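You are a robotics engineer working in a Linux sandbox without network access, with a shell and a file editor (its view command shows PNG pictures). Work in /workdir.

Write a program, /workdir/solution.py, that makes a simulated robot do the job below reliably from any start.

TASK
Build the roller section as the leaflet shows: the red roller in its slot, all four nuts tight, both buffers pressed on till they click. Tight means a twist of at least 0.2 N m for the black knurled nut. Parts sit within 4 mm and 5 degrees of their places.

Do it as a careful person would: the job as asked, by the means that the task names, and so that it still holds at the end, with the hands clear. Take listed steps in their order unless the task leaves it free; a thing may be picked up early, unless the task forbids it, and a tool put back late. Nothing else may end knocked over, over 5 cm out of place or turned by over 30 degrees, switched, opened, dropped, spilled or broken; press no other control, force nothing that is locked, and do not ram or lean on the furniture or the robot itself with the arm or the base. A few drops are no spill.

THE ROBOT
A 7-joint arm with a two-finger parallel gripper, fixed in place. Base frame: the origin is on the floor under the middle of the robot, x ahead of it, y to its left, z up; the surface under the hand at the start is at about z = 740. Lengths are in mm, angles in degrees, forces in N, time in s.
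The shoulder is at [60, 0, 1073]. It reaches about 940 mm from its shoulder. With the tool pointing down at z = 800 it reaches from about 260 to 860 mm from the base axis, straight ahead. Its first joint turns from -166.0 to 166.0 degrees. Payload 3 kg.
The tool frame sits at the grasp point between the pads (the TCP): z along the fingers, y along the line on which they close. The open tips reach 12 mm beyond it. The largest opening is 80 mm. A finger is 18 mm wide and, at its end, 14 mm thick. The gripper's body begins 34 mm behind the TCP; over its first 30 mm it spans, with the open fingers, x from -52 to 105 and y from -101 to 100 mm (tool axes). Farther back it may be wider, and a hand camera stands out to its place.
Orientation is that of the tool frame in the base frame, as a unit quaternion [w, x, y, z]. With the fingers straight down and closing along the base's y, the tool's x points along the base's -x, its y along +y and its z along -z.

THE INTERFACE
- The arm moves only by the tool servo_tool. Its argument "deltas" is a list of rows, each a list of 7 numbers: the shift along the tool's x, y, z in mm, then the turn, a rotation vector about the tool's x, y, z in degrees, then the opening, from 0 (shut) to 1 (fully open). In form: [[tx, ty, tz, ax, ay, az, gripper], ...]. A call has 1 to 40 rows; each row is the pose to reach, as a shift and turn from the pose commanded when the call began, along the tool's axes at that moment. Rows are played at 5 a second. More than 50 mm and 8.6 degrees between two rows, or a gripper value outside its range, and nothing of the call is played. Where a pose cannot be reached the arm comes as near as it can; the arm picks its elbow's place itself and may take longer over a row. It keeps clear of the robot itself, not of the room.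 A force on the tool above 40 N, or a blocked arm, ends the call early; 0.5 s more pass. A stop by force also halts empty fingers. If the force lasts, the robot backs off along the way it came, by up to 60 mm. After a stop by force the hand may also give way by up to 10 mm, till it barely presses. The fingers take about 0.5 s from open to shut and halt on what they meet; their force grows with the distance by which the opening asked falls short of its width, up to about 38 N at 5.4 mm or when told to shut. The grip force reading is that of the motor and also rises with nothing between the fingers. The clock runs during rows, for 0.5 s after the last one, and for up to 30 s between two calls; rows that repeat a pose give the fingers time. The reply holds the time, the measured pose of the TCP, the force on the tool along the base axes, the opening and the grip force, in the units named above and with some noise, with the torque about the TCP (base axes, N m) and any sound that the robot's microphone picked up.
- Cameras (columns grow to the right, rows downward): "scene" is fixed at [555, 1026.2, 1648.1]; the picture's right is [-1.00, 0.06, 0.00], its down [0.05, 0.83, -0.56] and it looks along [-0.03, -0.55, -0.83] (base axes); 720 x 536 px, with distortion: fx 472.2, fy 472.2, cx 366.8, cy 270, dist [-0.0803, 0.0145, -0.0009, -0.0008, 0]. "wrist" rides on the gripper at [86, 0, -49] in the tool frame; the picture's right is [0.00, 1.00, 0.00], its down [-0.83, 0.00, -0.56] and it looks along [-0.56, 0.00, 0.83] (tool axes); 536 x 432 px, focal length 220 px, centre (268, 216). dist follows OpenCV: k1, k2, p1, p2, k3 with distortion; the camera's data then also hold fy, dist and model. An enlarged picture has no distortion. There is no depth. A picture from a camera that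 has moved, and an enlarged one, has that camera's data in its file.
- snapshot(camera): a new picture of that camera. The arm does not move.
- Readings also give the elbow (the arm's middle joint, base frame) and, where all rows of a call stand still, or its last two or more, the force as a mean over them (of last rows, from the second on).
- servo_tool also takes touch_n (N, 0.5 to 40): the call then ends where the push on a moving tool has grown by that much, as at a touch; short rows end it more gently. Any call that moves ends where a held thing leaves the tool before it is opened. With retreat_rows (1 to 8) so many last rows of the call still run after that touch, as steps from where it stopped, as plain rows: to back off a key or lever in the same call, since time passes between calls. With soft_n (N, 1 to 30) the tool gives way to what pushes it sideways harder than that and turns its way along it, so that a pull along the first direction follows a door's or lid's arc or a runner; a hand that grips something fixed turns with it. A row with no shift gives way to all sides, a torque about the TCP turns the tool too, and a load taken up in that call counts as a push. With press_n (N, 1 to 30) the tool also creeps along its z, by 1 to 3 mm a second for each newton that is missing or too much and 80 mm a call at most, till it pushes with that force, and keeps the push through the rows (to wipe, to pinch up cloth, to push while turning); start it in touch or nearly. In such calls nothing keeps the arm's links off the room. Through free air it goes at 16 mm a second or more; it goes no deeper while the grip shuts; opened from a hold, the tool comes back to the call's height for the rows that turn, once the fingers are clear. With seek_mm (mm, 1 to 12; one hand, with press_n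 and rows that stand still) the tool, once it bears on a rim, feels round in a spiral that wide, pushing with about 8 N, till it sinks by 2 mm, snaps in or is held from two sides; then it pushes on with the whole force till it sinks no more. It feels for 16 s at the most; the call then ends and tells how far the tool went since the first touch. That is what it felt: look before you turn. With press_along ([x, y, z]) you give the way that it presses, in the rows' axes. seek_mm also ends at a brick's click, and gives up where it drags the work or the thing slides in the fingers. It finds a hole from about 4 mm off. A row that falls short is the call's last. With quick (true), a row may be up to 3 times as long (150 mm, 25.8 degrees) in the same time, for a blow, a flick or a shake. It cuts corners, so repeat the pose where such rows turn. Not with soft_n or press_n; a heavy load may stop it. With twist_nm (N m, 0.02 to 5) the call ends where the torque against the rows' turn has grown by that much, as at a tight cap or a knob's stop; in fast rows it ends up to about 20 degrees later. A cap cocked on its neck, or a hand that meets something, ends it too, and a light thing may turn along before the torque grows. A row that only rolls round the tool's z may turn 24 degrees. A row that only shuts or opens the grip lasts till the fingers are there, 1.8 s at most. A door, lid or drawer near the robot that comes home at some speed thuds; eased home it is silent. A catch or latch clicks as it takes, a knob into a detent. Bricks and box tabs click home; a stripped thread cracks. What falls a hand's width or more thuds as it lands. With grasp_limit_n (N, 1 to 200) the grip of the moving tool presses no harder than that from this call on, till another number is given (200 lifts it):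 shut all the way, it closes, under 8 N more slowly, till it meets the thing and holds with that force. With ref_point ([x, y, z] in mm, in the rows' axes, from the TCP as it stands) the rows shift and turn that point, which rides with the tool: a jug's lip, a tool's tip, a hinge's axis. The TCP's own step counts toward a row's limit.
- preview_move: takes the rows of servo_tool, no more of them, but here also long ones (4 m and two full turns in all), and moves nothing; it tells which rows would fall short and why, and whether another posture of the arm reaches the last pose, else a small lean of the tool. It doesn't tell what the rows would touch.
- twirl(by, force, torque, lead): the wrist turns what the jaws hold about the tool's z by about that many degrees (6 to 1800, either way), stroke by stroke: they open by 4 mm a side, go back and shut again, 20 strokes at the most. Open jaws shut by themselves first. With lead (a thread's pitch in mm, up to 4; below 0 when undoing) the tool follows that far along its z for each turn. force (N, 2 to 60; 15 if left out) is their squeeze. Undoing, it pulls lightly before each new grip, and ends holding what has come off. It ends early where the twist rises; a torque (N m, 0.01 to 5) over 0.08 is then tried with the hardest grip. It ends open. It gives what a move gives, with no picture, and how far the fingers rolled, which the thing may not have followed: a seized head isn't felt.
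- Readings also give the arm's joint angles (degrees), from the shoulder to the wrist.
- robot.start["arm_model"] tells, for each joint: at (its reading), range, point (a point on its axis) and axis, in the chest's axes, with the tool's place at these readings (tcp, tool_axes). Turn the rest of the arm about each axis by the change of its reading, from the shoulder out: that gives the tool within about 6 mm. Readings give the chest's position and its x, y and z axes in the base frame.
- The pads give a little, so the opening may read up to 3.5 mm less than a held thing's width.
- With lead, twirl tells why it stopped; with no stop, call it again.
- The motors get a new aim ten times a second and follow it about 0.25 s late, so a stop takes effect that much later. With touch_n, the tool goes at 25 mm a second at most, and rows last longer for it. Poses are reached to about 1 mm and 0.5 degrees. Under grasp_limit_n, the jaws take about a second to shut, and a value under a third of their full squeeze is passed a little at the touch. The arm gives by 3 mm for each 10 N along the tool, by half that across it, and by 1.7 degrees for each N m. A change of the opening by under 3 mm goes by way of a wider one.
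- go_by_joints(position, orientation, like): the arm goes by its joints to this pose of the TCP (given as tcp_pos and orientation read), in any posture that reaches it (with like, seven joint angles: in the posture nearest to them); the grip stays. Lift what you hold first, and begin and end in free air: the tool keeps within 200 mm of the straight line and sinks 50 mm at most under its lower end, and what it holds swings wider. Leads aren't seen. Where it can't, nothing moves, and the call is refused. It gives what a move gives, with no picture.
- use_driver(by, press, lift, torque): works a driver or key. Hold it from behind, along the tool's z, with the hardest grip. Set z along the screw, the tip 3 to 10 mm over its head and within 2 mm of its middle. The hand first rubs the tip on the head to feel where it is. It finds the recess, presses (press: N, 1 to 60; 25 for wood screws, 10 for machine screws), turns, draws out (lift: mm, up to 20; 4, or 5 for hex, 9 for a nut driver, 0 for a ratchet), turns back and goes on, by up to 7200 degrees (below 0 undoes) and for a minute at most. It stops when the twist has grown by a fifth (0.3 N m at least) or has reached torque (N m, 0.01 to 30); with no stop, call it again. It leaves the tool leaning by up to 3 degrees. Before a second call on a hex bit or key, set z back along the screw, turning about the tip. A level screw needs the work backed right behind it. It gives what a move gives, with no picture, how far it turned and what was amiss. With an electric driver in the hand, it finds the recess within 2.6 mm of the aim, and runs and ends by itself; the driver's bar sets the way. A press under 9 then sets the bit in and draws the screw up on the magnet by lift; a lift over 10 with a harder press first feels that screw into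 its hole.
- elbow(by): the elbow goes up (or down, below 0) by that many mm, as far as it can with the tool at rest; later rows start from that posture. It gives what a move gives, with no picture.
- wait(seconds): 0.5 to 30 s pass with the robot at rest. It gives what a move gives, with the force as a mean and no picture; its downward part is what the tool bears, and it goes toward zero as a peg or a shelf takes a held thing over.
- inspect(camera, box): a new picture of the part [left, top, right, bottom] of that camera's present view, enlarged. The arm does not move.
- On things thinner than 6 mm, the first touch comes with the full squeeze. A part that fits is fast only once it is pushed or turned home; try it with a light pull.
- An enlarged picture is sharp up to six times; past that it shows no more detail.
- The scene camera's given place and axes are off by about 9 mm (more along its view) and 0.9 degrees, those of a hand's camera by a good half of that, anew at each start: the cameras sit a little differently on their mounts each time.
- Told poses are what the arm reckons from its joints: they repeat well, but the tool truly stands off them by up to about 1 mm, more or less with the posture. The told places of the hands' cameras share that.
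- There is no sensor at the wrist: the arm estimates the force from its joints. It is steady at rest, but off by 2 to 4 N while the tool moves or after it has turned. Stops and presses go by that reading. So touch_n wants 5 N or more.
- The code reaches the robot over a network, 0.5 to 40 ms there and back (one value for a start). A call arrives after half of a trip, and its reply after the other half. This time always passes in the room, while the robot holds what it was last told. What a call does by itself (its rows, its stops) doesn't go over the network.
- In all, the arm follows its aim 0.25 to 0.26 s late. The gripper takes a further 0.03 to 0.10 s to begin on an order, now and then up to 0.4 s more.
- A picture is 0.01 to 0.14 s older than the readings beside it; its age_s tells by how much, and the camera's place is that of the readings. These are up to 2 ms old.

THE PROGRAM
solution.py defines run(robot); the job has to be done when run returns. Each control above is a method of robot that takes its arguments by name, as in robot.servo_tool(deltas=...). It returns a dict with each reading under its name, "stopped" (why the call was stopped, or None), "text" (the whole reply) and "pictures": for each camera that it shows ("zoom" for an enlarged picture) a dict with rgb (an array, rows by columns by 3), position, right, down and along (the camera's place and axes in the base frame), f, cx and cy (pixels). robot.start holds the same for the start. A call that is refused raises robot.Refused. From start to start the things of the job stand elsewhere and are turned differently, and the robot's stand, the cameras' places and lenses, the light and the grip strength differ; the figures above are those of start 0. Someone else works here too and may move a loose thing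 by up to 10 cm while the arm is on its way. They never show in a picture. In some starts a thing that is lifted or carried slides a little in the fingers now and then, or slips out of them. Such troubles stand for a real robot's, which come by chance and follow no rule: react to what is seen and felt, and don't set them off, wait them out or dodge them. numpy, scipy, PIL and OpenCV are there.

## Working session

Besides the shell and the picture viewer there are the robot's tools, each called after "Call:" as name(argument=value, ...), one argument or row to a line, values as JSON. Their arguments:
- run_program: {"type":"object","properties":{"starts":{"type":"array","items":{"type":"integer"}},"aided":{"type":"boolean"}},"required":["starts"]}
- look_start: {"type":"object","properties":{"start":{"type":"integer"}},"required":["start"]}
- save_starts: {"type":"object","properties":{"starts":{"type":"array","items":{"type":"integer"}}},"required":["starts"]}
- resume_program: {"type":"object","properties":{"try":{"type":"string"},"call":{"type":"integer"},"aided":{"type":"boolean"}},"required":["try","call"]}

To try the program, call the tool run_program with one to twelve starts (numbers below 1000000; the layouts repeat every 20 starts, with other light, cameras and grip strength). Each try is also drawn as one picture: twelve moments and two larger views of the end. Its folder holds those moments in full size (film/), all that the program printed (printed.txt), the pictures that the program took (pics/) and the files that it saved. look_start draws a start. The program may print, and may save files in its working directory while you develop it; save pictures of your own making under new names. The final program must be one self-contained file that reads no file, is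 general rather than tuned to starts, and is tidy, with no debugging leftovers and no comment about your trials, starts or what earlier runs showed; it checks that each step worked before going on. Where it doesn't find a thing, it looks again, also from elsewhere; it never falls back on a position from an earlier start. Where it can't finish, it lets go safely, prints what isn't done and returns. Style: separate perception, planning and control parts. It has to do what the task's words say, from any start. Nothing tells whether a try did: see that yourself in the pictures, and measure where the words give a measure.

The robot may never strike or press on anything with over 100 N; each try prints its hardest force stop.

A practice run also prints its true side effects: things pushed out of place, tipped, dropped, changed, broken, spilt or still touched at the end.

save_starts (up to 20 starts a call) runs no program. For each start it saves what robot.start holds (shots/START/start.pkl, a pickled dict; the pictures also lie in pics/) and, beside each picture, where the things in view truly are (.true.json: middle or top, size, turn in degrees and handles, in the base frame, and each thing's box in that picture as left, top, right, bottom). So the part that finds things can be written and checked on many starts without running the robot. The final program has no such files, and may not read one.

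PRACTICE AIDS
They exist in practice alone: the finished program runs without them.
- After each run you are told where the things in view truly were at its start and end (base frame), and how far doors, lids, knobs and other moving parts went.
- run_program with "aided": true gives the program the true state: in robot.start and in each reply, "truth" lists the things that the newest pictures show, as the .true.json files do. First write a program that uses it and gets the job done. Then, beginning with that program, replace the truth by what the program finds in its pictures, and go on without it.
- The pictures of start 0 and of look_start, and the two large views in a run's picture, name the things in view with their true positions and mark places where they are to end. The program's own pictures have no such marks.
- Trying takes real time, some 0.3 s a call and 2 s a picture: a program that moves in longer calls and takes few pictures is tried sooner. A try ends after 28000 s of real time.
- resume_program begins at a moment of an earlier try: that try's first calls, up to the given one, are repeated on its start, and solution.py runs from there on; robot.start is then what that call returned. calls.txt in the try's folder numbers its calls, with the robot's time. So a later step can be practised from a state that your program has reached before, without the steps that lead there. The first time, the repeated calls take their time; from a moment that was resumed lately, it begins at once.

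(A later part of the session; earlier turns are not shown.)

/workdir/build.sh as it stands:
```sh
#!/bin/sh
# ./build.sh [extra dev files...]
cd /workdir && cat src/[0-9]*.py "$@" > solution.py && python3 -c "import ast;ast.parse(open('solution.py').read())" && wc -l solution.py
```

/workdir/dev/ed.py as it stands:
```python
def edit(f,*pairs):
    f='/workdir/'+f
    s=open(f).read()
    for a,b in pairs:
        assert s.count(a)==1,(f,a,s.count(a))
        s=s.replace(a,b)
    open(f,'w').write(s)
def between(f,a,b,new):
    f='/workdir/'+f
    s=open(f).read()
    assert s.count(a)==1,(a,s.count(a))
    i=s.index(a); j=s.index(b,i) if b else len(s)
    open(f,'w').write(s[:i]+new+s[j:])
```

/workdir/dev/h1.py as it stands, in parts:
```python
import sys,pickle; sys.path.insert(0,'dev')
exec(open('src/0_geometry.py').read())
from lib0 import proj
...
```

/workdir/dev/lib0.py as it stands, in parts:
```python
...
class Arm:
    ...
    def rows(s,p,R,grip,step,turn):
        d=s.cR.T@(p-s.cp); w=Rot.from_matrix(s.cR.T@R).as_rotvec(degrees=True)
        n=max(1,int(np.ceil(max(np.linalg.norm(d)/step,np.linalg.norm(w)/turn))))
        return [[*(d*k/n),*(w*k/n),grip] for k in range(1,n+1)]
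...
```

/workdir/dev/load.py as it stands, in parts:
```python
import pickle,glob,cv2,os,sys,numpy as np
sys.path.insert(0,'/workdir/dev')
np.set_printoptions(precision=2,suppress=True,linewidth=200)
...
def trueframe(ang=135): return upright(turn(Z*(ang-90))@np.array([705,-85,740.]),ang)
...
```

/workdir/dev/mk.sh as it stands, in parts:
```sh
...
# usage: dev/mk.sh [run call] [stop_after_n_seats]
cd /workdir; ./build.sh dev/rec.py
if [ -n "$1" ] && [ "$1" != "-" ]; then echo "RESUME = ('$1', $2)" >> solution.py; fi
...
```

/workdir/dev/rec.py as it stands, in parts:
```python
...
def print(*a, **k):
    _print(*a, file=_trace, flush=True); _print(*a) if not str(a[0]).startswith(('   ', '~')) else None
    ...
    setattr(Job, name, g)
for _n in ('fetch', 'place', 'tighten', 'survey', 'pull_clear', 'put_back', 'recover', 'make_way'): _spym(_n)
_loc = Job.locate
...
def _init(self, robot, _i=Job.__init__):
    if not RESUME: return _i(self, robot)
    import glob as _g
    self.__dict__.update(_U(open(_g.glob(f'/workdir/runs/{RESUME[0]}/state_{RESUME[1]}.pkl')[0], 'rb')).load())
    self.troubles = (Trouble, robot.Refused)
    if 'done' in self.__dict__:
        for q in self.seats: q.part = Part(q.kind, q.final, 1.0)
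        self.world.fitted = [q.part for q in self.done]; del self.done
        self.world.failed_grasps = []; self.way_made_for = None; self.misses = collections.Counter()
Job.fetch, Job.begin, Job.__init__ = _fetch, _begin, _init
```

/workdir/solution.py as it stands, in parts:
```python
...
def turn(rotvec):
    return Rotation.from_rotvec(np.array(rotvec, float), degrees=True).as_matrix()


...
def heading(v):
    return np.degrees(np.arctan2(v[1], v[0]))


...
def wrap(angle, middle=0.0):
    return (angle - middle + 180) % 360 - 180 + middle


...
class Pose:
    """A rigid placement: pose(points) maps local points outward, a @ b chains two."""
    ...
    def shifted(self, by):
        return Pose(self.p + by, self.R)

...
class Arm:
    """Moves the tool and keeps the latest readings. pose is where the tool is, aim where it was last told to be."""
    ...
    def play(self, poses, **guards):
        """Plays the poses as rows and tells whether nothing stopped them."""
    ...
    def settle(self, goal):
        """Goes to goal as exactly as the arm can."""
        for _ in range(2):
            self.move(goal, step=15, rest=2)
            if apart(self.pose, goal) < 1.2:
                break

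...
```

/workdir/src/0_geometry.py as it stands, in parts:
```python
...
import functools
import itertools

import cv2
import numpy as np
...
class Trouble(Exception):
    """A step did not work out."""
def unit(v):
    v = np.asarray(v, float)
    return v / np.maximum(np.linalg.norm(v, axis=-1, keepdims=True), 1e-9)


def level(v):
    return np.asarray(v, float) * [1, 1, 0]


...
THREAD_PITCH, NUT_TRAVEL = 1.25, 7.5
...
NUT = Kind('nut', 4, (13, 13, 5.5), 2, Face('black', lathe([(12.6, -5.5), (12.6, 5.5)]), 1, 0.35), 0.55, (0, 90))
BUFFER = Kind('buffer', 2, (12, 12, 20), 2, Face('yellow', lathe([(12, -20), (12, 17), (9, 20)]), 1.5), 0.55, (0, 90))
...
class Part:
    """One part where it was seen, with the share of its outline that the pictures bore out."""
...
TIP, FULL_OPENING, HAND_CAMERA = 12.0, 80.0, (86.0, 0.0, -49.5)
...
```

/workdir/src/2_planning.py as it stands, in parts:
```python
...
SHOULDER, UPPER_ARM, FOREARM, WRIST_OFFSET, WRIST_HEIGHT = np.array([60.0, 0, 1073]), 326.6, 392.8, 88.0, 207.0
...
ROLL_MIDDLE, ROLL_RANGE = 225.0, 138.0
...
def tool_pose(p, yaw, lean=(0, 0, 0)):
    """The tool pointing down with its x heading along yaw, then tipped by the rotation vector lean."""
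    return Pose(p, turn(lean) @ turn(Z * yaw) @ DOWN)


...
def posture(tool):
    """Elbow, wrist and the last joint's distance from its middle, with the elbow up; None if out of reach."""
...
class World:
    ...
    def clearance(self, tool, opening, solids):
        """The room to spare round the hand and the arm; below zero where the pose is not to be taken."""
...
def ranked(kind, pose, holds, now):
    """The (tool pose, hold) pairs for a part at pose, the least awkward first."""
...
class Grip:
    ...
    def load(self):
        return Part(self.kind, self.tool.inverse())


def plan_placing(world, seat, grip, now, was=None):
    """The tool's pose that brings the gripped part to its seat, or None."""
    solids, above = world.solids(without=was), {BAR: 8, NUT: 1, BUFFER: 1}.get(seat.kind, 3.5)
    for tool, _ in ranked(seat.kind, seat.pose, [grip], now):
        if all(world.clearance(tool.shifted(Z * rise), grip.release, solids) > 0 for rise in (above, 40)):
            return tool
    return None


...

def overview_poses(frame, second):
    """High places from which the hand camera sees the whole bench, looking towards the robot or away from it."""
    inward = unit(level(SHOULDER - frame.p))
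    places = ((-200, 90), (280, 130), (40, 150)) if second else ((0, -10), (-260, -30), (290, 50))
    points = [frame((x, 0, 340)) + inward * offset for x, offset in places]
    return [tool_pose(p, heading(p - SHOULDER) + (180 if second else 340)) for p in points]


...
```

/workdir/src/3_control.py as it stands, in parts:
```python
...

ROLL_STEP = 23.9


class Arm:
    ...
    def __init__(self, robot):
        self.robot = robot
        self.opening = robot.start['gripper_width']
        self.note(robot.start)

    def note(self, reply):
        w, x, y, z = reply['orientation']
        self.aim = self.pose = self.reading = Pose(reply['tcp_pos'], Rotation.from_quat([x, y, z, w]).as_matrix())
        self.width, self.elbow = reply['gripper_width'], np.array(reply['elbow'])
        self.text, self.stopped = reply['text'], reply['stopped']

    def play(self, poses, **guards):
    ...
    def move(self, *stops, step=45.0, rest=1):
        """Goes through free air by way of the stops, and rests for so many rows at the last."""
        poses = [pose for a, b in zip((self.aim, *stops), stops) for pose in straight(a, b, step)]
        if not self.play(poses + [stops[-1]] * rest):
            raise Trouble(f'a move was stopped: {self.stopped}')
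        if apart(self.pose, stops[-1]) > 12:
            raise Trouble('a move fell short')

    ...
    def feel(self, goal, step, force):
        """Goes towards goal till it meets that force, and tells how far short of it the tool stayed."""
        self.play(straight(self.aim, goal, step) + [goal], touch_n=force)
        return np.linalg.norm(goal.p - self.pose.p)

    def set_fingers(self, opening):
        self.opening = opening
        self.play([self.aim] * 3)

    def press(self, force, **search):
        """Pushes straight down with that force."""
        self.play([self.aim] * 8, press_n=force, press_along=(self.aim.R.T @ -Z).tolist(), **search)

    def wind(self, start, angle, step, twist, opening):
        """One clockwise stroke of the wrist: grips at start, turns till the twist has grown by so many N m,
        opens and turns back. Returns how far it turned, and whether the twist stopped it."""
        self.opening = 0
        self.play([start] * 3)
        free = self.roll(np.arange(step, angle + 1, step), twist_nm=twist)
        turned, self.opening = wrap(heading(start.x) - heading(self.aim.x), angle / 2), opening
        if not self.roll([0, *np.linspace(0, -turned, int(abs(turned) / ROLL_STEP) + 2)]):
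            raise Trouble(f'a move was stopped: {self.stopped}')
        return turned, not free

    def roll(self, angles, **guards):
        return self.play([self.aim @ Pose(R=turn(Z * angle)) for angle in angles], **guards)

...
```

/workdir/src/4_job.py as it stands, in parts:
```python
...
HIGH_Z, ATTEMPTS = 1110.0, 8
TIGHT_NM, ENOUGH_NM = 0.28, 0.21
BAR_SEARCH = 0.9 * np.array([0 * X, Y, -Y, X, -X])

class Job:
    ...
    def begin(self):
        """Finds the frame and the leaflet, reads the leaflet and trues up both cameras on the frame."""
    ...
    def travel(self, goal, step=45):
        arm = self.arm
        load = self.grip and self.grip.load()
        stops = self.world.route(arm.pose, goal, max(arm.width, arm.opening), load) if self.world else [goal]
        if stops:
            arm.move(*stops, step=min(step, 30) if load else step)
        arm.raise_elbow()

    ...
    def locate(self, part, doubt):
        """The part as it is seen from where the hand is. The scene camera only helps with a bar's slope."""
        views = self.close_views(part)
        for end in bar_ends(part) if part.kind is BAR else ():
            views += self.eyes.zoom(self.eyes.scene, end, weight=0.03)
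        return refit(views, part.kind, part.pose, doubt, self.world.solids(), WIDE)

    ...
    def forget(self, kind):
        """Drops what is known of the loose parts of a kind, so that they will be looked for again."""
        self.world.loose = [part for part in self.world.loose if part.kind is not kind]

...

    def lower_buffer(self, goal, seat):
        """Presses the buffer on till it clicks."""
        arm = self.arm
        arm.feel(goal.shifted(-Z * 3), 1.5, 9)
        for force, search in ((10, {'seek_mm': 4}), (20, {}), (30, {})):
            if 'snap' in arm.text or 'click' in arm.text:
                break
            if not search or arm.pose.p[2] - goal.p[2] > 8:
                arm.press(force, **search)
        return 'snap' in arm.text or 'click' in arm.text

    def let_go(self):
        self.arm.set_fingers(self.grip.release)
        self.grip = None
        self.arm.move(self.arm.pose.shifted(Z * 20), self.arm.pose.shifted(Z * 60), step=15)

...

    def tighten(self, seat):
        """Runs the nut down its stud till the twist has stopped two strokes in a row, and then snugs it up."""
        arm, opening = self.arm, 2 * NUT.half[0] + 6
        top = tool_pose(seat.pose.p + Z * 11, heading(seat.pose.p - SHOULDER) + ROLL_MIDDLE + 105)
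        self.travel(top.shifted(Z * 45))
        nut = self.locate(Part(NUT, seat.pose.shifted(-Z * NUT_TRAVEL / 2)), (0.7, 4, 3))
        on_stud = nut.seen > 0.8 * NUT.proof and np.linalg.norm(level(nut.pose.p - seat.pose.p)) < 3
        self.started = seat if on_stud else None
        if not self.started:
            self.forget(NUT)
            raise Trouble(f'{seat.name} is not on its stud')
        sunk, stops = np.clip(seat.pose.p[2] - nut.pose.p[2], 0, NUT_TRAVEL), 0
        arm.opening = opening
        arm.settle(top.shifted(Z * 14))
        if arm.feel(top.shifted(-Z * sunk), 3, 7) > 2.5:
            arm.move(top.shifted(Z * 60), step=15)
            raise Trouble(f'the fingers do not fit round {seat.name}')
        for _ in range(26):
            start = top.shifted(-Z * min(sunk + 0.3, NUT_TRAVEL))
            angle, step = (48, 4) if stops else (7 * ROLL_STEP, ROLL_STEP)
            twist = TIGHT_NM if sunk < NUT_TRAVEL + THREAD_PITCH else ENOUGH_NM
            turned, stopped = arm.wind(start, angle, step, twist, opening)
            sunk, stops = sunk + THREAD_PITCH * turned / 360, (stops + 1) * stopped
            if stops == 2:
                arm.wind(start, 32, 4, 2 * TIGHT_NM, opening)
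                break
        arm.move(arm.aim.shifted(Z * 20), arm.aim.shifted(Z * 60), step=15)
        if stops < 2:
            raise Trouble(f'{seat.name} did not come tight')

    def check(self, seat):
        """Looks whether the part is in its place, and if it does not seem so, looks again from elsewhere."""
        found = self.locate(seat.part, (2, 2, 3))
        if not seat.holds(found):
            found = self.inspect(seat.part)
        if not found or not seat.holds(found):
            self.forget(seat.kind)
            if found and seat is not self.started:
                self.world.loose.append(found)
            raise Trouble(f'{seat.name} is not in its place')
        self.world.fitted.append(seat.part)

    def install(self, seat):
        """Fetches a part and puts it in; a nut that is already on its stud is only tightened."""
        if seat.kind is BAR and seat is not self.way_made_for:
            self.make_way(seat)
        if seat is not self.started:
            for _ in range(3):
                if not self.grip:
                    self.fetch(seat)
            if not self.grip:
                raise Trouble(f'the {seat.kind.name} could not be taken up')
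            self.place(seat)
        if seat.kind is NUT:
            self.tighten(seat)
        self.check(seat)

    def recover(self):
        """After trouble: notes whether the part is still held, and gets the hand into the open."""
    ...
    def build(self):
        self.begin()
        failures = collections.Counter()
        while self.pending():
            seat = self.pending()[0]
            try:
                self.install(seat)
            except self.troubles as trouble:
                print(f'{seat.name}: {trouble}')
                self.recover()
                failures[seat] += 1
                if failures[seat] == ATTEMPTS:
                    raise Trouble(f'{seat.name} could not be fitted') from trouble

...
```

Call:
resume_program(
  try="021_start47",
  call=430,
)

```text
start 47: the program ran to its end; ended at 767 s after 114 calls; force stops 0; side effects: none; picture: runs/022_start47/film.png
truly, at the start (base frame, mm): grey drum roller middle [555.0, -428.0, 770.0], turned 90.0 degrees; grey drum roller middle [555.0, -292.0, 770.0], turned 90.0 degrees; grey drum roller middle [705.0, -464.0, 770.0], turned 90.0 degrees; red brake roller middle [555.0, -360.0, 770.0], turned 90.0 degrees; grey drum roller middle [705.0, -396.0, 770.0], turned 90.0 degrees; blue keeper bar middle [589.0, -9.0, 758.0], turned 90.0 degrees; blue keeper bar middle [513.0, 21.0, 744.0], turned 91.0 degrees; black knurled nut middle [728.0, 214.0, 753.0], turned 95.0 degrees; black knurled nut middle [745.0, 260.0, 753.0], turned 90.0 degrees; yellow end buffer middle [759.0, 325.0, 768.0], turned 90.0 degrees; black knurled nut middle [685.0, 204.0, 753.0], turned 90.0 degrees; black knurled nut middle [685.0, 260.0, 753.0], turned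 90.0 degrees; yellow end buffer middle [698.0, 306.0, 768.0], turned 112.0 degrees; leaflet middle [388.0, -67.0, 873.0], turned 90.0 degrees
truly, at the end (base frame, mm): grey drum roller middle [706.0, 43.0, 782.0], turned 90.0 degrees; grey drum roller middle [706.0, -85.0, 782.0], turned 90.0 degrees; grey drum roller middle [706.0, -149.0, 782.0], turned 90.0 degrees; red brake roller middle [706.0, -21.0, 782.0], turned 90.0 degrees; grey drum roller middle [706.0, -213.0, 782.0], turned 90.0 degrees; blue keeper bar middle [751.0, -84.0, 790.0], turned 90.0 degrees; blue keeper bar middle [660.0, -84.0, 791.0], turned 90.0 degrees; black knurled nut middle [728.0, 214.0, 753.0], turned 95.0 degrees; black knurled nut middle [750.0, -271.0, 800.0], turned 74.0 degrees; yellow end buffer middle [759.0, 325.0, 768.0], turned 90.0 degrees; black knurled nut middle [685.0, 204.0, 753.0], turned 90.0 degrees; black knurled nut middle [685.0, 260.0, 753.0], turned 90.0 degrees; yellow end buffer middle [698.0, 306.0, 768.0], turned 112.0 degrees; leaflet middle [388.0, -67.0, 873.0], turned 90.0 degrees
[ 749.2 -272.2  811.1] 32.2
32 +0.5 0.00 | 0.00(0.5) -0.09(1.0) 0.06(1.4) 0.01(1.9) -0.07(2.3) 0.00(2.8) -0.02(3.2) -0.07(3.7) 0.00(4.2) -0.12(4.6)
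32 +1 -0.12 | -0.14(0.9) -0.21(1.9) -0.10(2.8) -0.22(3.7) -0.05(4.7) -0.20(5.6) -0.24(6.5) -0.26(7.4) -0.25(8.4) -0.02(9.3)
32 -1 -0.01 | -0.13(-1.0) -0.02(-1.9) -0.08(-2.8) -0.10(-3.7) 0.01(-4.6) -0.04(-5.5) 0.00(-6.4) -0.07(-7.3) -0.11(-8.2) -0.02(-9.1)
32 +2 0.02 | 0.11(2.0) 0.02(3.6) -0.03(5.4) 0.11(7.6) -0.05(9.2) -0.04(10.9) -0.17(12.8) 0.06(14.8)
32 +4 0.10 | -0.01(3.7) 0.12(7.3) -0.09(11.1) -0.06(14.6) 0.07(18.4) -0.06(21.8)
back -0.09 | 0.13(-18.0) -0.14(-36.8)
0 +0.5 -0.18 | -0.04(0.2) -0.02(0.5) -0.06(0.8) -0.09(1.2) -0.14(1.7) -0.11(2.1) -0.12(3.0) -0.10(3.2) -0.06(3.5) 0.01(4.1)
0 +1 0.05 | 0.06(0.7) 0.26(1.7) 0.33(2.6) 0.32(3.4) 0.31(4.4) 0.27(5.4) 0.30(6.4) 0.20(7.4) 0.17(8.1) 0.13(9.2)
0 +2 -0.04 | 0.20(1.6) 0.24(3.6) -0.02(5.3) 0.13(7.4) 0.07(9.2) -0.04(11.1) 0.02(13.0) 0.17(14.5)
0 +4 0.23 | 0.20(3.2) 0.38(6.7) 0.18(10.7) 0.30(14.3) 0.32(18.0) 0.12(21.8)
back 0.09 | -0.04(-18.3) -0.03(-37.0)
pull 15.4 -0.9(811.6) -4.8(811.7) -4.7(811.7) -6.3(811.7) -7.7(811.7) -8.6(811.7) -10.4(811.8) -11.7(812.0) -12.1(812.1) -12.5(812.8) -13.9(814.1) -2.0(824.5) 0.1(825.8) -0.9(826.7)
```

```bash
cd /workdir && ./build.sh; cat >> solution.py <<'EOF'

def run(robot):
    arm = Arm(robot); last = {}
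    note0 = arm.note
    def note(r): last.update(r); note0(r)
    arm.note = note
    home = Pose((749.6, -271.5, 0), arm.pose.R)
    for z in (811, 809, 807, 811):
        arm.opening = 32; arm.play([arm.aim] * 3); arm.settle(home.shifted(Z * z)); f0 = last['force'][2]
        arm.opening = 0; arm.play([arm.aim] * 4); out = []; z0 = last['tcp_pos'][2]; g = last['gripper_force'], last['gripper_width']
        for k in range(14):
            note(robot.servo_tool(deltas=[[0, 0, -1.0, 0, 0, 0, 0]])); out.append('%.1f(%.1f)' % (last['force'][2], last['tcp_pos'][2] - z0))
            if last['tcp_pos'][2] - z0 > 2: break
        print('pull', z0, f0, g, ' '.join(out))
    arm.opening = 32; arm.play([arm.aim] * 3); start = home.shifted(Z * 807); arm.settle(start)
    for k in range(2):
        arm.opening = 0; arm.play([start] * 4); out = []
        for j in range(1, 13):
            note(robot.servo_tool(deltas=[[0, 0, 0, 0, 0, 3, 0]]))
            out.append('%.2f(%.1f)' % (last['moment'][2], wrap(heading(arm.pose.x) - heading(start.x) + 3 * j)))
        print('twist', ' '.join(out))
        arm.opening = 32; arm.play([arm.aim] * 3); arm.settle(start)
EOF
```

```text
1598 solution.py
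```

Call:
resume_program(
  try="021_start47",
  call=430,
)

```text
start 47: the program ran to its end; ended at 752 s after 79 calls; force stops 0; side effects: none; picture: runs/023_start47/film.png
truly, at the start (base frame, mm): grey drum roller middle [555.0, -428.0, 770.0], turned 90.0 degrees; grey drum roller middle [555.0, -292.0, 770.0], turned 90.0 degrees; grey drum roller middle [705.0, -464.0, 770.0], turned 90.0 degrees; red brake roller middle [555.0, -360.0, 770.0], turned 90.0 degrees; grey drum roller middle [705.0, -396.0, 770.0], turned 90.0 degrees; blue keeper bar middle [589.0, -9.0, 758.0], turned 90.0 degrees; blue keeper bar middle [513.0, 21.0, 744.0], turned 91.0 degrees; black knurled nut middle [728.0, 214.0, 753.0], turned 95.0 degrees; black knurled nut middle [745.0, 260.0, 753.0], turned 90.0 degrees; yellow end buffer middle [759.0, 325.0, 768.0], turned 90.0 degrees; black knurled nut middle [685.0, 204.0, 753.0], turned 90.0 degrees; black knurled nut middle [685.0, 260.0, 753.0], turned 90.0 degrees; yellow end buffer middle [698.0, 306.0, 768.0], turned 112.0 degrees; leaflet middle [388.0, -67.0, 873.0], turned 90.0 degrees
truly, at the end (base frame, mm): grey drum roller middle [706.0, 43.0, 782.0], turned 90.0 degrees; grey drum roller middle [706.0, -85.0, 782.0], turned 90.0 degrees; grey drum roller middle [706.0, -149.0, 782.0], turned 90.0 degrees; red brake roller middle [706.0, -21.0, 782.0], turned 90.0 degrees; grey drum roller middle [706.0, -213.0, 782.0], turned 90.0 degrees; blue keeper bar middle [751.0, -84.0, 790.0], turned 90.0 degrees; blue keeper bar middle [660.0, -84.0, 791.0], turned 90.0 degrees; black knurled nut middle [728.0, 214.0, 753.0], turned 95.0 degrees; black knurled nut middle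 [750.0, -271.0, 800.0], turned 74.0 degrees; yellow end buffer middle [759.0, 325.0, 768.0], turned 90.0 degrees; black knurled nut middle [685.0, 204.0, 753.0], turned 90.0 degrees; black knurled nut middle [685.0, 260.0, 753.0], turned 90.0 degrees; yellow end buffer middle [698.0, 306.0, 768.0], turned 112.0 degrees; leaflet middle [388.0, -67.0, 873.0], turned 90.0 degrees
pull 811.5 -1.3 (20.9, 25.1) -4.0(0.0) -7.3(0.0) -9.7(0.0) -12.3(0.1) -13.3(1.1) -15.3(2.6)
pull 809.3 -0.2 (20.9, 25.4) -0.3(0.0) -3.0(0.0) -4.2(0.0) -7.2(0.0) -10.4(0.0) -13.1(1.4) -14.7(2.9)
pull 807.8 -0.4 (21.1, 25.4) 0.9(0.0) -0.8(0.0) -4.3(0.0) -6.5(0.0) -10.0(0.0) -12.9(0.1) -15.1(1.5) -15.8(3.0)
pull 811.0 -0.3 (21.1, 25.4) 0.4(0.0) -0.9(0.0) -3.0(0.0) -5.1(0.0) -7.4(0.0) -8.6(0.1) -9.8(0.1) -11.9(0.5) -12.3(0.8) -13.9(2.4)
twist 0.00(0.1) -0.05(0.1) 0.27(0.6) 0.40(0.3) 0.35(0.4) 0.35(0.4) 0.30(0.1) 0.25(0.0) 0.14(0.3) 0.08(0.0) 0.14(0.1) 0.04(-0.0)
twist 0.06(0.1) -0.16(-0.0) 0.29(0.2) 0.27(0.4) 0.27(0.2) 0.21(0.3) 0.21(0.4) 0.34(0.0) 0.25(-0.2) 0.20(0.3) 0.07(0.1) 0.11(-0.0)
```

```bash
cd /workdir && grep -n "twist_nm': 0.56" -A1 runs/019_start25/trace.txt | head -2 | cut -c1-160; ./build.sh; cat >> solution.py <<'EOF'

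def run(robot):
    arm = Arm(robot); last = {}
    note0 = arm.note
    def note(r): last.update(r); note0(r)
    arm.note = note
    home = arm.pose; rows = []
    def at(a): return home @ Pose(R=turn(Z * a))
    def go(a0, a1): arm.play([at(a) for a in np.linspace(a0, a1, int(abs(a1 - a0) / 6) + 2)] + [at(a1)])
    def angle():
        r = robot.snapshot(camera='wrist')
        return [t for t in r.get('truth', []) if 'nut' in str(t) and abs(t['middle'][2] - 800) < 9]
    print(angle())
    arm.opening = 32; go(0, 110)
    for k in range(3):
        arm.opening = 0; arm.play([at(110)] * 4); go(110, 10); print(angle()[0])
        out = []
        for a in range(13, 150, 3):
            arm.play([at(a)]); out.append((a, last['moment'][2], wrap(heading(arm.pose.x) - heading(at(a).x)), last['gripper_width']))
        rows.append(out); print(angle()[0])
        arm.opening = 32; arm.play([arm.aim] * 3); go(148, 110)
    for r in zip(*rows): print(r[0][0], ' '.join('%5.2f' % q[1] for q in r), '|', ' '.join('%5.1f' % q[2] for q in r), '|', ' '.join('%4.1f' % q[3] for q in r))
EOF
```

```text
389:   #359 servo n=8 {'twist_nm': 0.56} p=[721.1, 339.5, 811.5] F=[0.9, 2.5, 1.1] M=0.19 w=24.8 q3=1 q7=-118 t=532.5 
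390-   #360 servo n=4  p=[721.4, 338.8, 811.5] F=[0.9, 0.5, 0.1] M=-0.12 w=31.8 q3=6 q7=-147 t=534.0 
1598 solution.py
```

Call:
resume_program(
  try="019_start25",
  call=360,
  aided=true,
)

```text
start 25: the program crashed; ended at 534 s after 1 calls; force stops 0; side effects: none; picture: runs/024_start25/film.png
truly, at the start (base frame, mm): grey drum roller middle [695.0, 90.0, 770.0], turned 135.0 degrees; grey drum roller middle [599.0, 186.0, 770.0], turned 135.0 degrees; grey drum roller middle [827.0, 170.0, 770.0], turned 135.0 degrees; red brake roller middle [647.0, 138.0, 770.0], turned 135.0 degrees; grey drum roller middle [779.0, 218.0, 770.0], turned 135.0 degrees; blue keeper bar middle [436.0, 417.0, 758.0], turned 138.0 degrees; blue keeper bar middle [393.0, 373.0, 758.0], turned 135.0 degrees; black knurled nut middle [383.0, 671.0, 753.0], turned 135.0 degrees; black knurled nut middle [337.0, 727.0, 753.0], turned 131.0 degrees; yellow end buffer middle [289.0, 743.0, 768.0], turned 131.0 degrees; black knurled nut middle [340.0, 629.0, 753.0], turned 135.0 degrees; black knurled nut middle [301.0, 668.0, 753.0], turned 135.0 degrees; yellow end buffer middle [274.0, 700.0, 768.0], turned 139.0 degrees; leaflet middle [340.0, 220.0, 873.0], turned 135.0 degrees
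truly, at the end (base frame, mm): grey drum roller middle [469.0, 529.0, 782.0], turned 135.0 degrees; grey drum roller middle [559.0, 439.0, 782.0], turned 135.0 degrees; grey drum roller middle [604.0, 394.0, 782.0], turned 135.0 degrees; red brake roller middle [514.0, 484.0, 782.0], turned 135.0 degrees; grey drum roller middle [650.0, 349.0, 782.0], turned 135.0 degrees; blue keeper bar middle [591.0, 471.0, 790.0], turned 135.0 degrees; blue keeper bar middle [527.0, 406.0, 791.0], turned 135.0 degrees; black knurled nut middle [383.0, 671.0, 753.0], turned 135.0 degrees; black knurled nut middle [722.0, 339.0, 800.0], turned 108.0 degrees; yellow end buffer middle [289.0, 743.0, 768.0], turned 131.0 degrees; black knurled nut middle [340.0, 629.0, 753.0], turned 135.0 degrees; black knurled nut middle [301.0, 668.0, 753.0], turned 135.0 degrees; yellow end buffer middle [274.0, 700.0, 768.0], turned 139.0 degrees; leaflet middle [340.0, 220.0, 873.0], turned 135.0 degrees
Traceback (most recent call last):
  File "solution.py", line 1611, in run
    print(angle())
          ~~~~~^^
  File "solution.py", line 1610, in angle
    return [t for t in r.get('truth', []) if 'nut' in str(t) and abs(t['middle'][2] - 800) < 9]
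                                                                     ~^^^^^^^^^^
KeyError: 'middle'
```

```bash
cd /workdir && python3 -c "
import json,glob
f=glob.glob('shots/0/pics/*wrist*.true.json')[0]; print(open(f).read()[:700])"
```

```text
{"time_s": 0.0, "things": [{"name": "grey drum roller", "centre": [695.0, 90.0, 770.0], "size": [48.0, 104.0, 48.0], "yaw": 135.0, "tilt": 0, "foot_top_z": [746.0, 794.0], "box": [176, 248, 221, 285]}, {"name": "grey drum roller", "centre": [599.0, 186.0, 770.0], "size": [48.0, 104.0, 48.0], "yaw": 135.0, "tilt": 0, "foot_top_z": [746.0, 794.0], "box": [221, 206, 268, 249]}, {"name": "grey drum roller", "centre": [827.0, 170.0, 770.0], "size": [48.0, 104.0, 48.0], "yaw": 135.0, "tilt": 0, "foot_top_z": [746.0, 794.0], "box": [226, 290, 261, 322]}, {"name": "red brake roller", "centre": [647.0, 138.0, 770.0], "size": [48.0, 104.0, 48.0], "yaw": 135.0, "tilt": 0, "foot_top_z": [746.0, 794.0], 
```

```bash
cd /workdir && sed -i "s/return \[t for t in r.get('truth', \[\]) if 'nut' in str(t) and abs(t\['middle'\]\[2\] - 800) < 9\]/return [(t['yaw'], t['centre']) for t in r.get('truth', []) if 'nut' in t['name'] and abs(t['centre'][2] - 800) < 9] + [None]/" solution.py && tail -12 solution.py | head -3
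```

```text
        r = robot.snapshot(camera='wrist')
        return [(t['yaw'], t['centre']) for t in r.get('truth', []) if 'nut' in t['name'] and abs(t['centre'][2] - 800) < 9] + [None]
    print(angle())
```

Call:
resume_program(
  try="019_start25",
  call=360,
  aided=true,
)

```text
start 25: the program ran to its end; ended at 666 s after 158 calls; force stops 1, the hardest at 40 N; side effects: none; picture: runs/025_start25/film.png
truly, at the start (base frame, mm): grey drum roller middle [695.0, 90.0, 770.0], turned 135.0 degrees; grey drum roller middle [599.0, 186.0, 770.0], turned 135.0 degrees; grey drum roller middle [827.0, 170.0, 770.0], turned 135.0 degrees; red brake roller middle [647.0, 138.0, 770.0], turned 135.0 degrees; grey drum roller middle [779.0, 218.0, 770.0], turned 135.0 degrees; blue keeper bar middle [436.0, 417.0, 758.0], turned 138.0 degrees; blue keeper bar middle [393.0, 373.0, 758.0], turned 135.0 degrees; black knurled nut middle [383.0, 671.0, 753.0], turned 135.0 degrees; black knurled nut middle [337.0, 727.0, 753.0], turned 131.0 degrees; yellow end buffer middle [289.0, 743.0, 768.0], turned 131.0 degrees; black knurled nut middle [340.0, 629.0, 753.0], turned 135.0 degrees; black knurled nut middle [301.0, 668.0, 753.0], turned 135.0 degrees; yellow end buffer middle [274.0, 700.0, 768.0], turned 139.0 degrees; leaflet middle [340.0, 220.0, 873.0], turned 135.0 degrees
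truly, at the end (base frame, mm): grey drum roller middle [469.0, 529.0, 782.0], turned 135.0 degrees; grey drum roller middle [559.0, 439.0, 782.0], turned 135.0 degrees; grey drum roller middle [604.0, 394.0, 782.0], turned 135.0 degrees; red brake roller middle [514.0, 484.0, 782.0], turned 135.0 degrees; grey drum roller middle [650.0, 349.0, 782.0], turned 135.0 degrees; blue keeper bar middle [591.0, 471.0, 790.0], turned 135.0 degrees; blue keeper bar middle [527.0, 406.0, 791.0], turned 135.0 degrees; black knurled nut middle [383.0, 671.0, 753.0], turned 135.0 degrees; black knurled nut middle [722.0, 339.0, 800.0], turned 109.0 degrees; yellow end buffer middle [289.0, 743.0, 768.0], turned 131.0 degrees; black knurled nut middle [340.0, 629.0, 753.0], turned 135.0 degrees; black knurled nut middle [301.0, 668.0, 753.0], turned 135.0 degrees; yellow end buffer middle [274.0, 700.0, 768.0], turned 139.0 degrees; leaflet middle [340.0, 220.0, 873.0], turned 135.0 degrees
.09 -0.03 |  -0.1  -0.1   0.0 | 24.7 24.6 24.7
25 -0.21 -0.19 -0.11 |  -0.0   0.1  -0.0 | 24.7 24.6 24.7
28 -0.15 -0.10 -0.09 |   0.1  -0.1   0.1 | 24.7 24.6 24.7
31 -0.05 -0.02 -0.16 |   0.0   0.0   0.3 | 24.7 24.6 24.7
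34 -0.22 -0.11 -0.09 |   0.3  -0.1   0.3 | 24.7 24.6 24.7
37 -0.14 -0.20 -0.10 |  -0.1   0.1  -0.1 | 24.7 24.6 24.7
40 -0.14 -0.13 -0.08 |  -0.1  -0.1   0.2 | 24.7 24.6 24.7
43 -0.07 -0.08 -0.11 |   0.1   0.1   0.1 | 24.7 24.6 24.7
46 -0.13 -0.03 -0.12 |  -0.0  -0.0   0.1 | 24.7 24.6 24.7
49 -0.03 -0.04 -0.05 |  -0.3   0.0  -0.1 | 24.7 24.6 24.7
52 -0.01  0.01 -0.05 |   0.0   0.1   0.0 | 24.7 24.6 24.7
55 -0.09 -0.01 -0.08 |  -0.0  -0.3   0.1 | 24.7 24.6 24.7
58 -0.14  0.03 -0.02 |   0.1   0.1   0.1 | 24.7 24.6 24.7
61 -0.01  0.01 -0.04 |  -0.2   0.0  -0.1 | 24.7 24.6 24.7
64 -0.09 -0.08 -0.09 |   0.0   0.1   0.0 | 24.7 24.6 24.7
67 -0.04  0.03 -0.07 |  -0.0   0.3   0.2 | 24.7 24.6 24.7
70 -0.06  0.13  0.01 |   0.1   0.2  -0.1 | 24.7 24.6 24.7
73 -0.09  0.12 -0.08 |  -0.1   0.2  -0.1 | 24.7 24.6 24.7
76 -0.15  0.17  0.00 |  -0.1   0.2   0.1 | 24.7 24.6 24.7
79 -0.15  0.29 -0.06 |   0.1   0.4   0.1 | 24.7 24.6 24.7
82 -0.19  0.33 -0.06 |   0.2   0.6   0.1 | 24.7 24.6 24.7
85 -0.11  0.36 -0.03 |   0.1   0.1   0.2 | 24.7 24.7 24.7
88 -0.04  0.27  0.04 |   0.3   0.5   0.1 | 24.7 24.7 24.6
91  0.03  0.40  0.03 |   0.2  -0.1  -0.0 | 24.7 25.0 24.6
94  0.01  0.35  0.10 |   0.3  -0.2   0.1 | 24.7 25.1 24.6
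97  0.15  0.31  0.12 |   0.1  -0.2   0.2 | 24.7 25.2 24.6
100  0.20  0.38  0.13 |   0.3  -0.2   0.3 | 24.6 25.2 24.6
103  0.23  0.36  0.16 |  -0.2   0.0   0.3 | 24.6 25.1 24.6
106  0.28  0.23  0.35 |   0.4   0.1   0.4 | 24.6 25.0 24.6
109  0.15  0.22  0.36 |   0.3  -0.1   0.1 | 24.6 24.8 24.7
112  0.28  0.20  0.33 |   0.1  -0.3   0.4 | 24.6 24.6 24.7
115  0.59  0.40  0.25 |   0.3   0.3   0.3 | 24.7 24.6 24.8
118  0.65  0.39  0.32 |   0.5   0.4  -0.2 | 24.7 24.7 25.0
121  0.53  0.45  0.15 |   0.1   0.3  -0.4 | 25.0 24.8 25.1
124  0.47  0.46  0.33 |  -0.1   0.2   0.2 | 25.1 25.0 25.2
127  0.34  0.37  0.15 |  -0.2  -0.2   0.0 | 25.2 25.2 25.2
130  0.41  0.43  0.26 |  -0.1   0.0  -0.4 | 25.2 25.2 25.1
133  0.37  0.20  0.06 |   0.0  -0.3  -0.3 | 25.1 25.1 24.8
136  0.25  0.37  0.10 |   0.0  -0.0  -0.3 | 25.0 25.0 24.7
139  0.27  0.22  0.14 |  -0.3  -0.4  -0.1 | 24.8 24.8 24.6
142  0.34  0.26  0.32 |   0.0  -0.2   0.2 | 24.7 24.7 24.6
145  0.40  0.35  0.41 |   0.4   0.3   0.2 | 24.6 24.6 24.7
148  0.57  0.39  0.41 |   0.5   0.2   0.5 | 24.7 24.7 24.7
```

```bash
cd /workdir && grep -ho "heard: [a-z, ]*" runs/*/trace.txt | sort | uniq -c; grep -n "pop" runs/*/trace.txt | cut -c1-220; head -c 700 runs/025_start25/printed.txt; sed -n 1,14p runs/025_start25/calls.txt | head -0; grep -n "" runs/025_start25/calls.txt | sed -n 360,372p; grep -B3 -A3 "heard: pop" runs/020_start26/trace.txt | cut -c1-200
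```

```text
      1 heard: pop
     32 heard: snap
runs/020_start26/trace.txt:654:   #581 servo n=3  p=[422.0, 602.1, 826.4] F=[0.9, -0.3, 1.2] M=0.0 w=32.8 q3=11 q7=-69 t=964.4 ['mean force: [0.56, -0.07, 1.42]', 'heard: pop']
[(108.0, [722.0, 339.0, 800.0]), None]
(-152.0, [722.0, 339.0, 800.0])
(108.0, [722.0, 339.0, 800.0])
(-179.0, [722.0, 339.0, 800.0])
(107.0, [722.0, 339.0, 800.0])
(-152.0, [722.0, 339.0, 800.0])
(109.0, [722.0, 339.0, 800.0])
13 -0.13 -0.20 -0.13 |   0.3   0.2   0.3 | 24.7 25.0 24.8
16 -0.09 -0.10 -0.13 |   0.2   1.5   0.4 | 24.7 24.6 24.8
19 -0.07 -0.13 -0.11 |   0.2   0.2   0.1 | 24.7 24.6 24.7
22 -0.22 -0.09 -0.03 |  -0.1  -0.1   0.0 | 24.7 24.6 24.7
25 -0.21 -0.19 -0.11 |  -0.0   0.1  -0.0 | 24.7 24.6 24.7
28 -0.15 -0.10 -0.09 |   0.1  -0.1   0.1 | 24.7 24.6 24.7
31 -0.05 -0.02 -0.16 |   0.0   0.0   0.3 | 24.7 24.6 24.7
34 -0.22 -0.11 -0.09 |   0.3  -0.1   0.3 | 24.7 24.6 24.7
37 -0.14360:360 534.0 s servo_tool
361:361 534.0 s snapshot
362:362 538.7 s servo_tool
363:363 540.0 s servo_tool
364:364 544.3 s servo_tool
365:365 544.3 s snapshot
366:366 545.1 s servo_tool
367:367 545.9 s servo_tool
368:368 546.6 s servo_tool
369:369 547.4 s servo_tool
370:370 548.2 s servo_tool
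371:371 549.0 s servo_tool
372:372 549.8 s servo_tool
~ measure_grip (array([-0.58,  0.1 , 16.09]), array([ 0.12,  1.71, -0.01]), 'part', array([420.78, 602.4 , 835.77]))
   #579 servo n=3  p=[421.5, 601.8, 851.3] F=[0.7, -2.2, -1.1] M=-0.08 w=22.8 q3=11 q7=-69 t=958.5 ['mean force: [0.42, -2.41, -0.24]']
   #580 servo n=22 {'touch_n': 9} p=[422.3, 601.6, 826.4] F=[-0.8, 0.1, 2.5] M=0.18 w=22.8 q3=11 q7=-69 t=963.1 ['heard: snap', "stopped in row 20: the force on the tool changed by as much as was aske
   #581 servo n=3  p=[422.0, 602.1, 826.4] F=[0.9, -0.3, 1.2] M=0.0 w=32.8 q3=11 q7=-69 t=964.4 ['mean force: [0.56, -0.07, 1.42]', 'heard: pop']
   #582 servo n=10  p=[421.3, 602.7, 886.3] F=[-0.4, 0.6, 1.2] M=-0.22 w=32.8 q3=12 q7=-69 t=966.9 
~ locate buffer (array([-0.08,  0.32, -0.97]), array([-0.01, -1.55,  0.  ]), np.float64(0.99))
~ state 583
```

```bash
cd /workdir
python3 - <<'EOF'
import pickle,glob,numpy as np
for run in sorted(glob.glob('runs/019*')+glob.glob('runs/020*')):
    try: log=pickle.load(open(run+'/log.pkl','rb'))
    except: continue
    if len(log)<300: continue
    d=np.array([r['gripper_width']-log[i-1][2]['gripper_width'] for i,(n,k,r) in enumerate(log) if k.get('twist_nm') and len(k['deltas'])==7])
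    e=np.array([r['gripper_width']-log[i-1][2]['gripper_width'] for i,(n,k,r) in enumerate(log) if k.get('twist_nm',0)>0.5])
    v,c=np.unique(d.round(1),return_counts=True); print(run[5:],dict(zip(v.tolist(),c.tolist())),e.round(1))
EOF
```

```text
019_start23 {-0.8: 1, -0.4: 6, 0.0: 44, 0.4: 1} [0.  0.  0.  0.4]
019_start25 {-0.2: 1, -0.1: 11, 0.0: 40} [-0.3  0.1  0.1  0.3]
019_start36 {-0.7: 1, -0.4: 1, -0.2: 1, -0.1: 2, 0.0: 48, 0.2: 1, 0.3: 1} [ 0.1 -0.1  0.   0. ]
019_start38 {-0.6: 2, -0.3: 12, 0.0: 41, 0.3: 2, 0.5: 1, 0.6: 1} [ 0.   0.   0.  -0.6]
020_start21 {-0.6: 1, -0.5: 1, -0.4: 1, -0.3: 1, -0.2: 1, -0.1: 1, 0.0: 48} [-0.4 -0.5  0.  -0.3]
020_start26 {-0.5: 2, -0.4: 1, -0.2: 3, -0.1: 6, 0.0: 42, 0.1: 1} [ 0.  -0.1 -0.5 -0.1]
020_start28 {-0.7: 1, -0.4: 4, -0.3: 4, 0.0: 45} [-0.3 -0.4 -0.3 -0.4]
020_start30 {-0.5: 2, -0.4: 3, -0.3: 1, -0.2: 4, -0.1: 1, 0.0: 45} [-0.1 -0.3 -0.3 -0.4]
020_start31 {-0.4: 6, 0.0: 53, 0.3: 1, 0.4: 1} [0. 0. 0. 0.]
020_start32 {-0.3: 1, -0.1: 2, 0.0: 37} [0. 0. 0. 0.]
020_start34 {-0.5: 2, -0.3: 4, -0.2: 5, 0.0: 46} [0. 0. 0. 0.]
020_start37 {-0.3: 1, -0.2: 3, -0.1: 2, 0.0: 47} [ 0.  -0.3  0.5 -0.2]
020_start42 {-0.4: 7, 0.0: 49, 0.3: 1, 0.4: 1} [-0.4  0.   0.   0. ]
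020_start47 {-0.3: 3, 0.0: 28} [0.3 0.  0.  0.  0.  0.3]
```

```bash
cd /workdir && cat > /tmp/e.py <<'EOF'
import sys; sys.path.insert(0,'/workdir/dev')
from ed import *
f='src/3_control.py'
edit(f,("ROLL_STEP = 23.9\n","""ROLL_STEP, STROKE = 23.9, 167.0
# The pads slip on a nut at about 0.0145 N m for each N of grip, so this grip tightens it well without harm.
WINDING_GRIP, FULL_GRIP = 30, 200
"""),
("        self.opening = robot.start['gripper_width']\n","        self.opening, self.clicked = robot.start['gripper_width'], False\n"),
("""        self.text, self.stopped = reply['text'], reply['stopped']
""","""        self.stopped = reply['stopped']
        for sound in re.findall(r'snap|click|pop', ' '.join(re.findall(r'heard:.*', reply['text']))):
            self.clicked = sound != 'pop'
"""),
("""    def set_fingers(self, opening):
        self.opening = opening
        self.play([self.aim] * 3)
""","""    def set_fingers(self, opening):
        self.opening = opening
        self.play([self.aim] * 3, grasp_limit_n=FULL_GRIP)
"""))
between(f,"    def wind(self","    def roll(",'''    def wind(self, start, opening, gently=False):
        """One clockwise stroke of the wrist: grips at start, turns, opens and turns back. Returns how far it
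        turned and, for a gentle stroke, whether the pads rode up on the knurls of a nut that would not follow."""
        self.opening, slipped = 0, False
        self.play([start] * 3, grasp_limit_n=WINDING_GRIP)
        if gently:
            widths = [self.width]
            while len(widths) < 16 and not slipped:
                self.roll([4])
                widths.append(self.width)
                slipped = min(widths[-2:]) - min(widths) > 0.25
        else:
            self.roll([*np.arange(ROLL_STEP, STROKE, ROLL_STEP), STROKE], twist_nm=1.0)
        turned, self.opening = wrap(heading(start.x) - heading(self.aim.x), 90), opening
        if not self.roll([0, *np.linspace(0, -turned, int(abs(turned) / ROLL_STEP) + 2)]):
            raise Trouble(f'a move was stopped: {self.stopped}')
        return turned, slipped

''')
edit('src/0_geometry.py',("import itertools\n","import itertools\nimport re\n"))
f='src/4_job.py'
edit(f,("TIGHT_NM, ENOUGH_NM = 0.28, 0.21\n",""))
between(f,"    def lower_buffer(","    def let_go(",'''    def lower_buffer(self, goal, seat):
        """Slips the buffer over its pin. It is let go before it clicks, since a rigid grip could work it loose."""
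        arm, rise = self.arm, 7
        arm.clicked = False
        if arm.feel(goal.shifted(Z * rise), 1.5, 7) > 6:
            arm.press(8, seek_mm=4)
        return arm.pose.p[2] - goal.p[2] < rise + 6

''')
between(f,"    def tighten(","    def check(",'''    # ---- Making fast ----

    def find_on_post(self, seat, over):
        """From the tool pose over, sees that the nut or buffer is on its stud or pin, and how high it still sits."""
        self.travel(over)
        found = self.locate(Part(seat.kind, seat.part.pose.shifted(Z * 4)), (0.7, 4, 3))
        off = found.pose.p - seat.part.pose.p
        self.started = seat if found.seen > 0.8 * seat.kind.proof and np.linalg.norm(level(off)) < 3 else None
        if not self.started:
            self.forget(seat.kind)
            raise Trouble(f'{seat.name} is not on its post')
        return off[2]

    def tighten(self, seat):
        """Runs the nut down its whole thread, and turns on till the fingers have twice slipped on it."""
        arm, opening = self.arm, 2 * NUT.half[0] + 6
        down = tool_pose(seat.part.pose.p + Z * 11, heading(seat.pose.p - SHOULDER) + ROLL_MIDDLE + 105)
        height = self.find_on_post(seat, down.shifted(Z * 52))
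        left, slips = np.clip(height + 1.5, 0, NUT_TRAVEL), 0
        arm.opening = opening
        arm.settle(down.shifted(Z * 21))
        if arm.feel(down.shifted(Z * left), 3, 7) > 2.5:
            arm.move(down.shifted(Z * 67), step=15)
            raise Trouble(f'the fingers do not fit round {seat.name}')
        gently = False
        for _ in range(26):
            turned, slipped = arm.wind(down.shifted(Z * max(left - 0.3, 0)), opening, gently)
            left, slips = left - THREAD_PITCH * turned / 360, (slips + 1) * slipped
            gently = slipped or (left < -0.5 and not gently)
            if slips == 2 or left < -4:
                break
        arm.move(arm.aim.shifted(Z * 20), arm.aim.shifted(Z * 60), step=15)
        turned_past_the_end = left < -4 and height < 2
        if slips < 2 and not turned_past_the_end:
            raise Trouble(f'{seat.name} did not come tight')

    def press_home(self, seat):
        """Presses on the buffer's top with shut fingers till it clicks."""
        arm = self.arm
        top = tool_pose(seat.pose.p + Z * (BUFFER.half[2] + TIP), heading(seat.pose.p - SHOULDER) + ROLL_MIDDLE + 45)
        self.find_on_post(seat, top.shifted(Z * 45))
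        arm.set_fingers(0)
        arm.feel(top.shifted(Z * 12), 5, 7)
        arm.feel(top.shifted(-Z * 4), 1.5, 12)
        for force in (18, 28):
            if not arm.clicked:
                arm.press(force)
        arm.move(top.shifted(Z * 15), top.shifted(Z * 45), step=15)
        arm.set_fingers(FULL_OPENING / 2)
        if not arm.clicked:
            raise Trouble(f'{seat.name} did not click')

''')
edit(f,("""        if seat.kind is NUT:
            self.tighten(seat)
""","""        if seat.kind is NUT:
            self.tighten(seat)
        elif seat.kind is BUFFER:
            self.press_home(seat)
"""),("a nut that is already on its stud is only tightened","one that is already on its stud or pin is only made fast"),
("""        self.begin()
        failures = collections.Counter()
""","""        try:
            self.begin()
        except self.troubles as trouble:
            print(f'looking round: {trouble}')
            self.begin()
        failures = collections.Counter()
"""))
f='src/2_planning.py'
edit(f,("""    return [tool_pose(p, heading(p - SHOULDER) + (180 if second else 340)) for p in points]
""","""    return [within_reach(tool_pose(p, heading(p - SHOULDER) + (180 if second else 335))) for p in points]
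"""),("def overview_poses(",'''def within_reach(tool):
    """The pose, drawn towards the robot as far as is needed to reach it with ease."""
    outward = unit(level(tool.p - SHOULDER))
    nearer = (tool.shifted(-outward * by) for by in range(0, 400, 10))
    return next((pose for pose in nearer if posture(pose.shifted(outward * 10))), tool)


def overview_poses('''),
("""    for tool, _ in ranked(seat.kind, seat.pose, [grip], now):
        if all(world.clearance(tool.shifted(Z * rise), grip.release, solids) > 0 for rise in (above, 40)):
""","""    opening = min(grip.release + 5, FULL_OPENING)
    for tool, _ in ranked(seat.kind, seat.pose, [grip], now):
        if all(world.clearance(tool.shifted(Z * rise), opening, solids) > 0 for rise in (above, 40)):
"""))
EOF
python3 /tmp/e.py && python3 - <<'EOF'
import sys; sys.path.insert(0,'/workdir/dev')
from load import *
for a in (90,135):
    F=trueframe(a)
    for s in (False,True): print([t.p.round().tolist() for t in overview_poses(F,s)])
EOF
sed -i "s/'put_back', 'recover', 'make_way')/'put_back', 'recover', 'make_way', 'press_home')/" dev/rec.py
python3 - <<'EOF'
import sys; sys.path.insert(0,'/workdir/dev')
from ed import *
edit('dev/rec.py',("    if 'done' in self.__dict__:\n        for q in self.seats: q.part = Part(q.kind, q.final, 1.0)\n        self.world.fitted = [q.part for q in self.done]; del self.done\n        self.world.failed_grasps = []; self.way_made_for = None; self.misses = collections.Counter()\n","    self.arm.clicked = False\n"))
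EOF
dev/mk.sh 020_start47 269
```

```text
[[715.0, -86.0, 1080.0], [726.0, -344.0, 1080.0], [655.0, 212.0, 1080.0]]
[[616.0, -273.0, 1080.0], [576.0, 212.0, 1080.0], [556.0, -25.0, 1080.0]]
[[566.0, 445.0, 1080.0], [756.0, 271.0, 1080.0], [316.0, 610.0, 1080.0]]
[[632.0, 238.0, 1080.0], [263.0, 551.0, 1080.0], [418.0, 368.0, 1080.0]]
1739 solution.py
```

Call:
resume_program(
  try="020_start47",
  call=269,
)

```text
start 47: the program ran to its end; ended at 1052 s after 376 calls; force stops 0; side effects: none; picture: runs/026_start47/film.png
truly, at the start (base frame, mm): grey drum roller middle [555.0, -428.0, 770.0], turned 90.0 degrees; grey drum roller middle [555.0, -292.0, 770.0], turned 90.0 degrees; grey drum roller middle [705.0, -464.0, 770.0], turned 90.0 degrees; red brake roller middle [555.0, -360.0, 770.0], turned 90.0 degrees; grey drum roller middle [705.0, -396.0, 770.0], turned 90.0 degrees; blue keeper bar middle [589.0, -9.0, 758.0], turned 90.0 degrees; blue keeper bar middle [513.0, 21.0, 744.0], turned 91.0 degrees; black knurled nut middle [728.0, 214.0, 753.0], turned 95.0 degrees; black knurled nut middle [745.0, 260.0, 753.0], turned 90.0 degrees; yellow end buffer middle [759.0, 325.0, 768.0], turned 90.0 degrees; black knurled nut middle [685.0, 204.0, 753.0], turned 90.0 degrees; black knurled nut middle [685.0, 260.0, 753.0], turned 90.0 degrees; yellow end buffer middle [698.0, 306.0, 768.0], turned 112.0 degrees; leaflet middle [388.0, -67.0, 873.0], turned 90.0 degrees
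truly, at the end (base frame, mm): grey drum roller middle [706.0, 43.0, 782.0], turned 90.0 degrees; grey drum roller middle [706.0, -85.0, 782.0], turned 90.0 degrees; grey drum roller middle [706.0, -149.0, 782.0], turned 90.0 degrees; red brake roller middle [706.0, -21.0, 782.0], turned 90.0 degrees; grey drum roller middle [706.0, -213.0, 782.0], turned 90.0 degrees; blue keeper bar middle [751.0, -84.0, 790.0], turned 90.0 degrees; blue keeper bar middle [660.0, -84.0, 790.0], turned 90.0 degrees; black knurled nut middle [750.0, 101.0, 800.0], turned 79.0 degrees; black knurled nut middle [750.0, -271.0, 800.0], turned 73.0 degrees; yellow end buffer middle [724.0, 128.0, 810.0], turned 88.0 degrees; black knurled nut middle [660.0, 101.0, 800.0], turned 73.0 degrees; black knurled nut middle [660.0, -271.0, 800.0], turned 76.0 degrees; yellow end buffer middle [686.0, 128.0, 810.0], turned 71.0 degrees; leaflet middle [388.0, -67.0, 873.0], turned 90.0 degrees
The roller section is built.
real time 500.86066579818726
```

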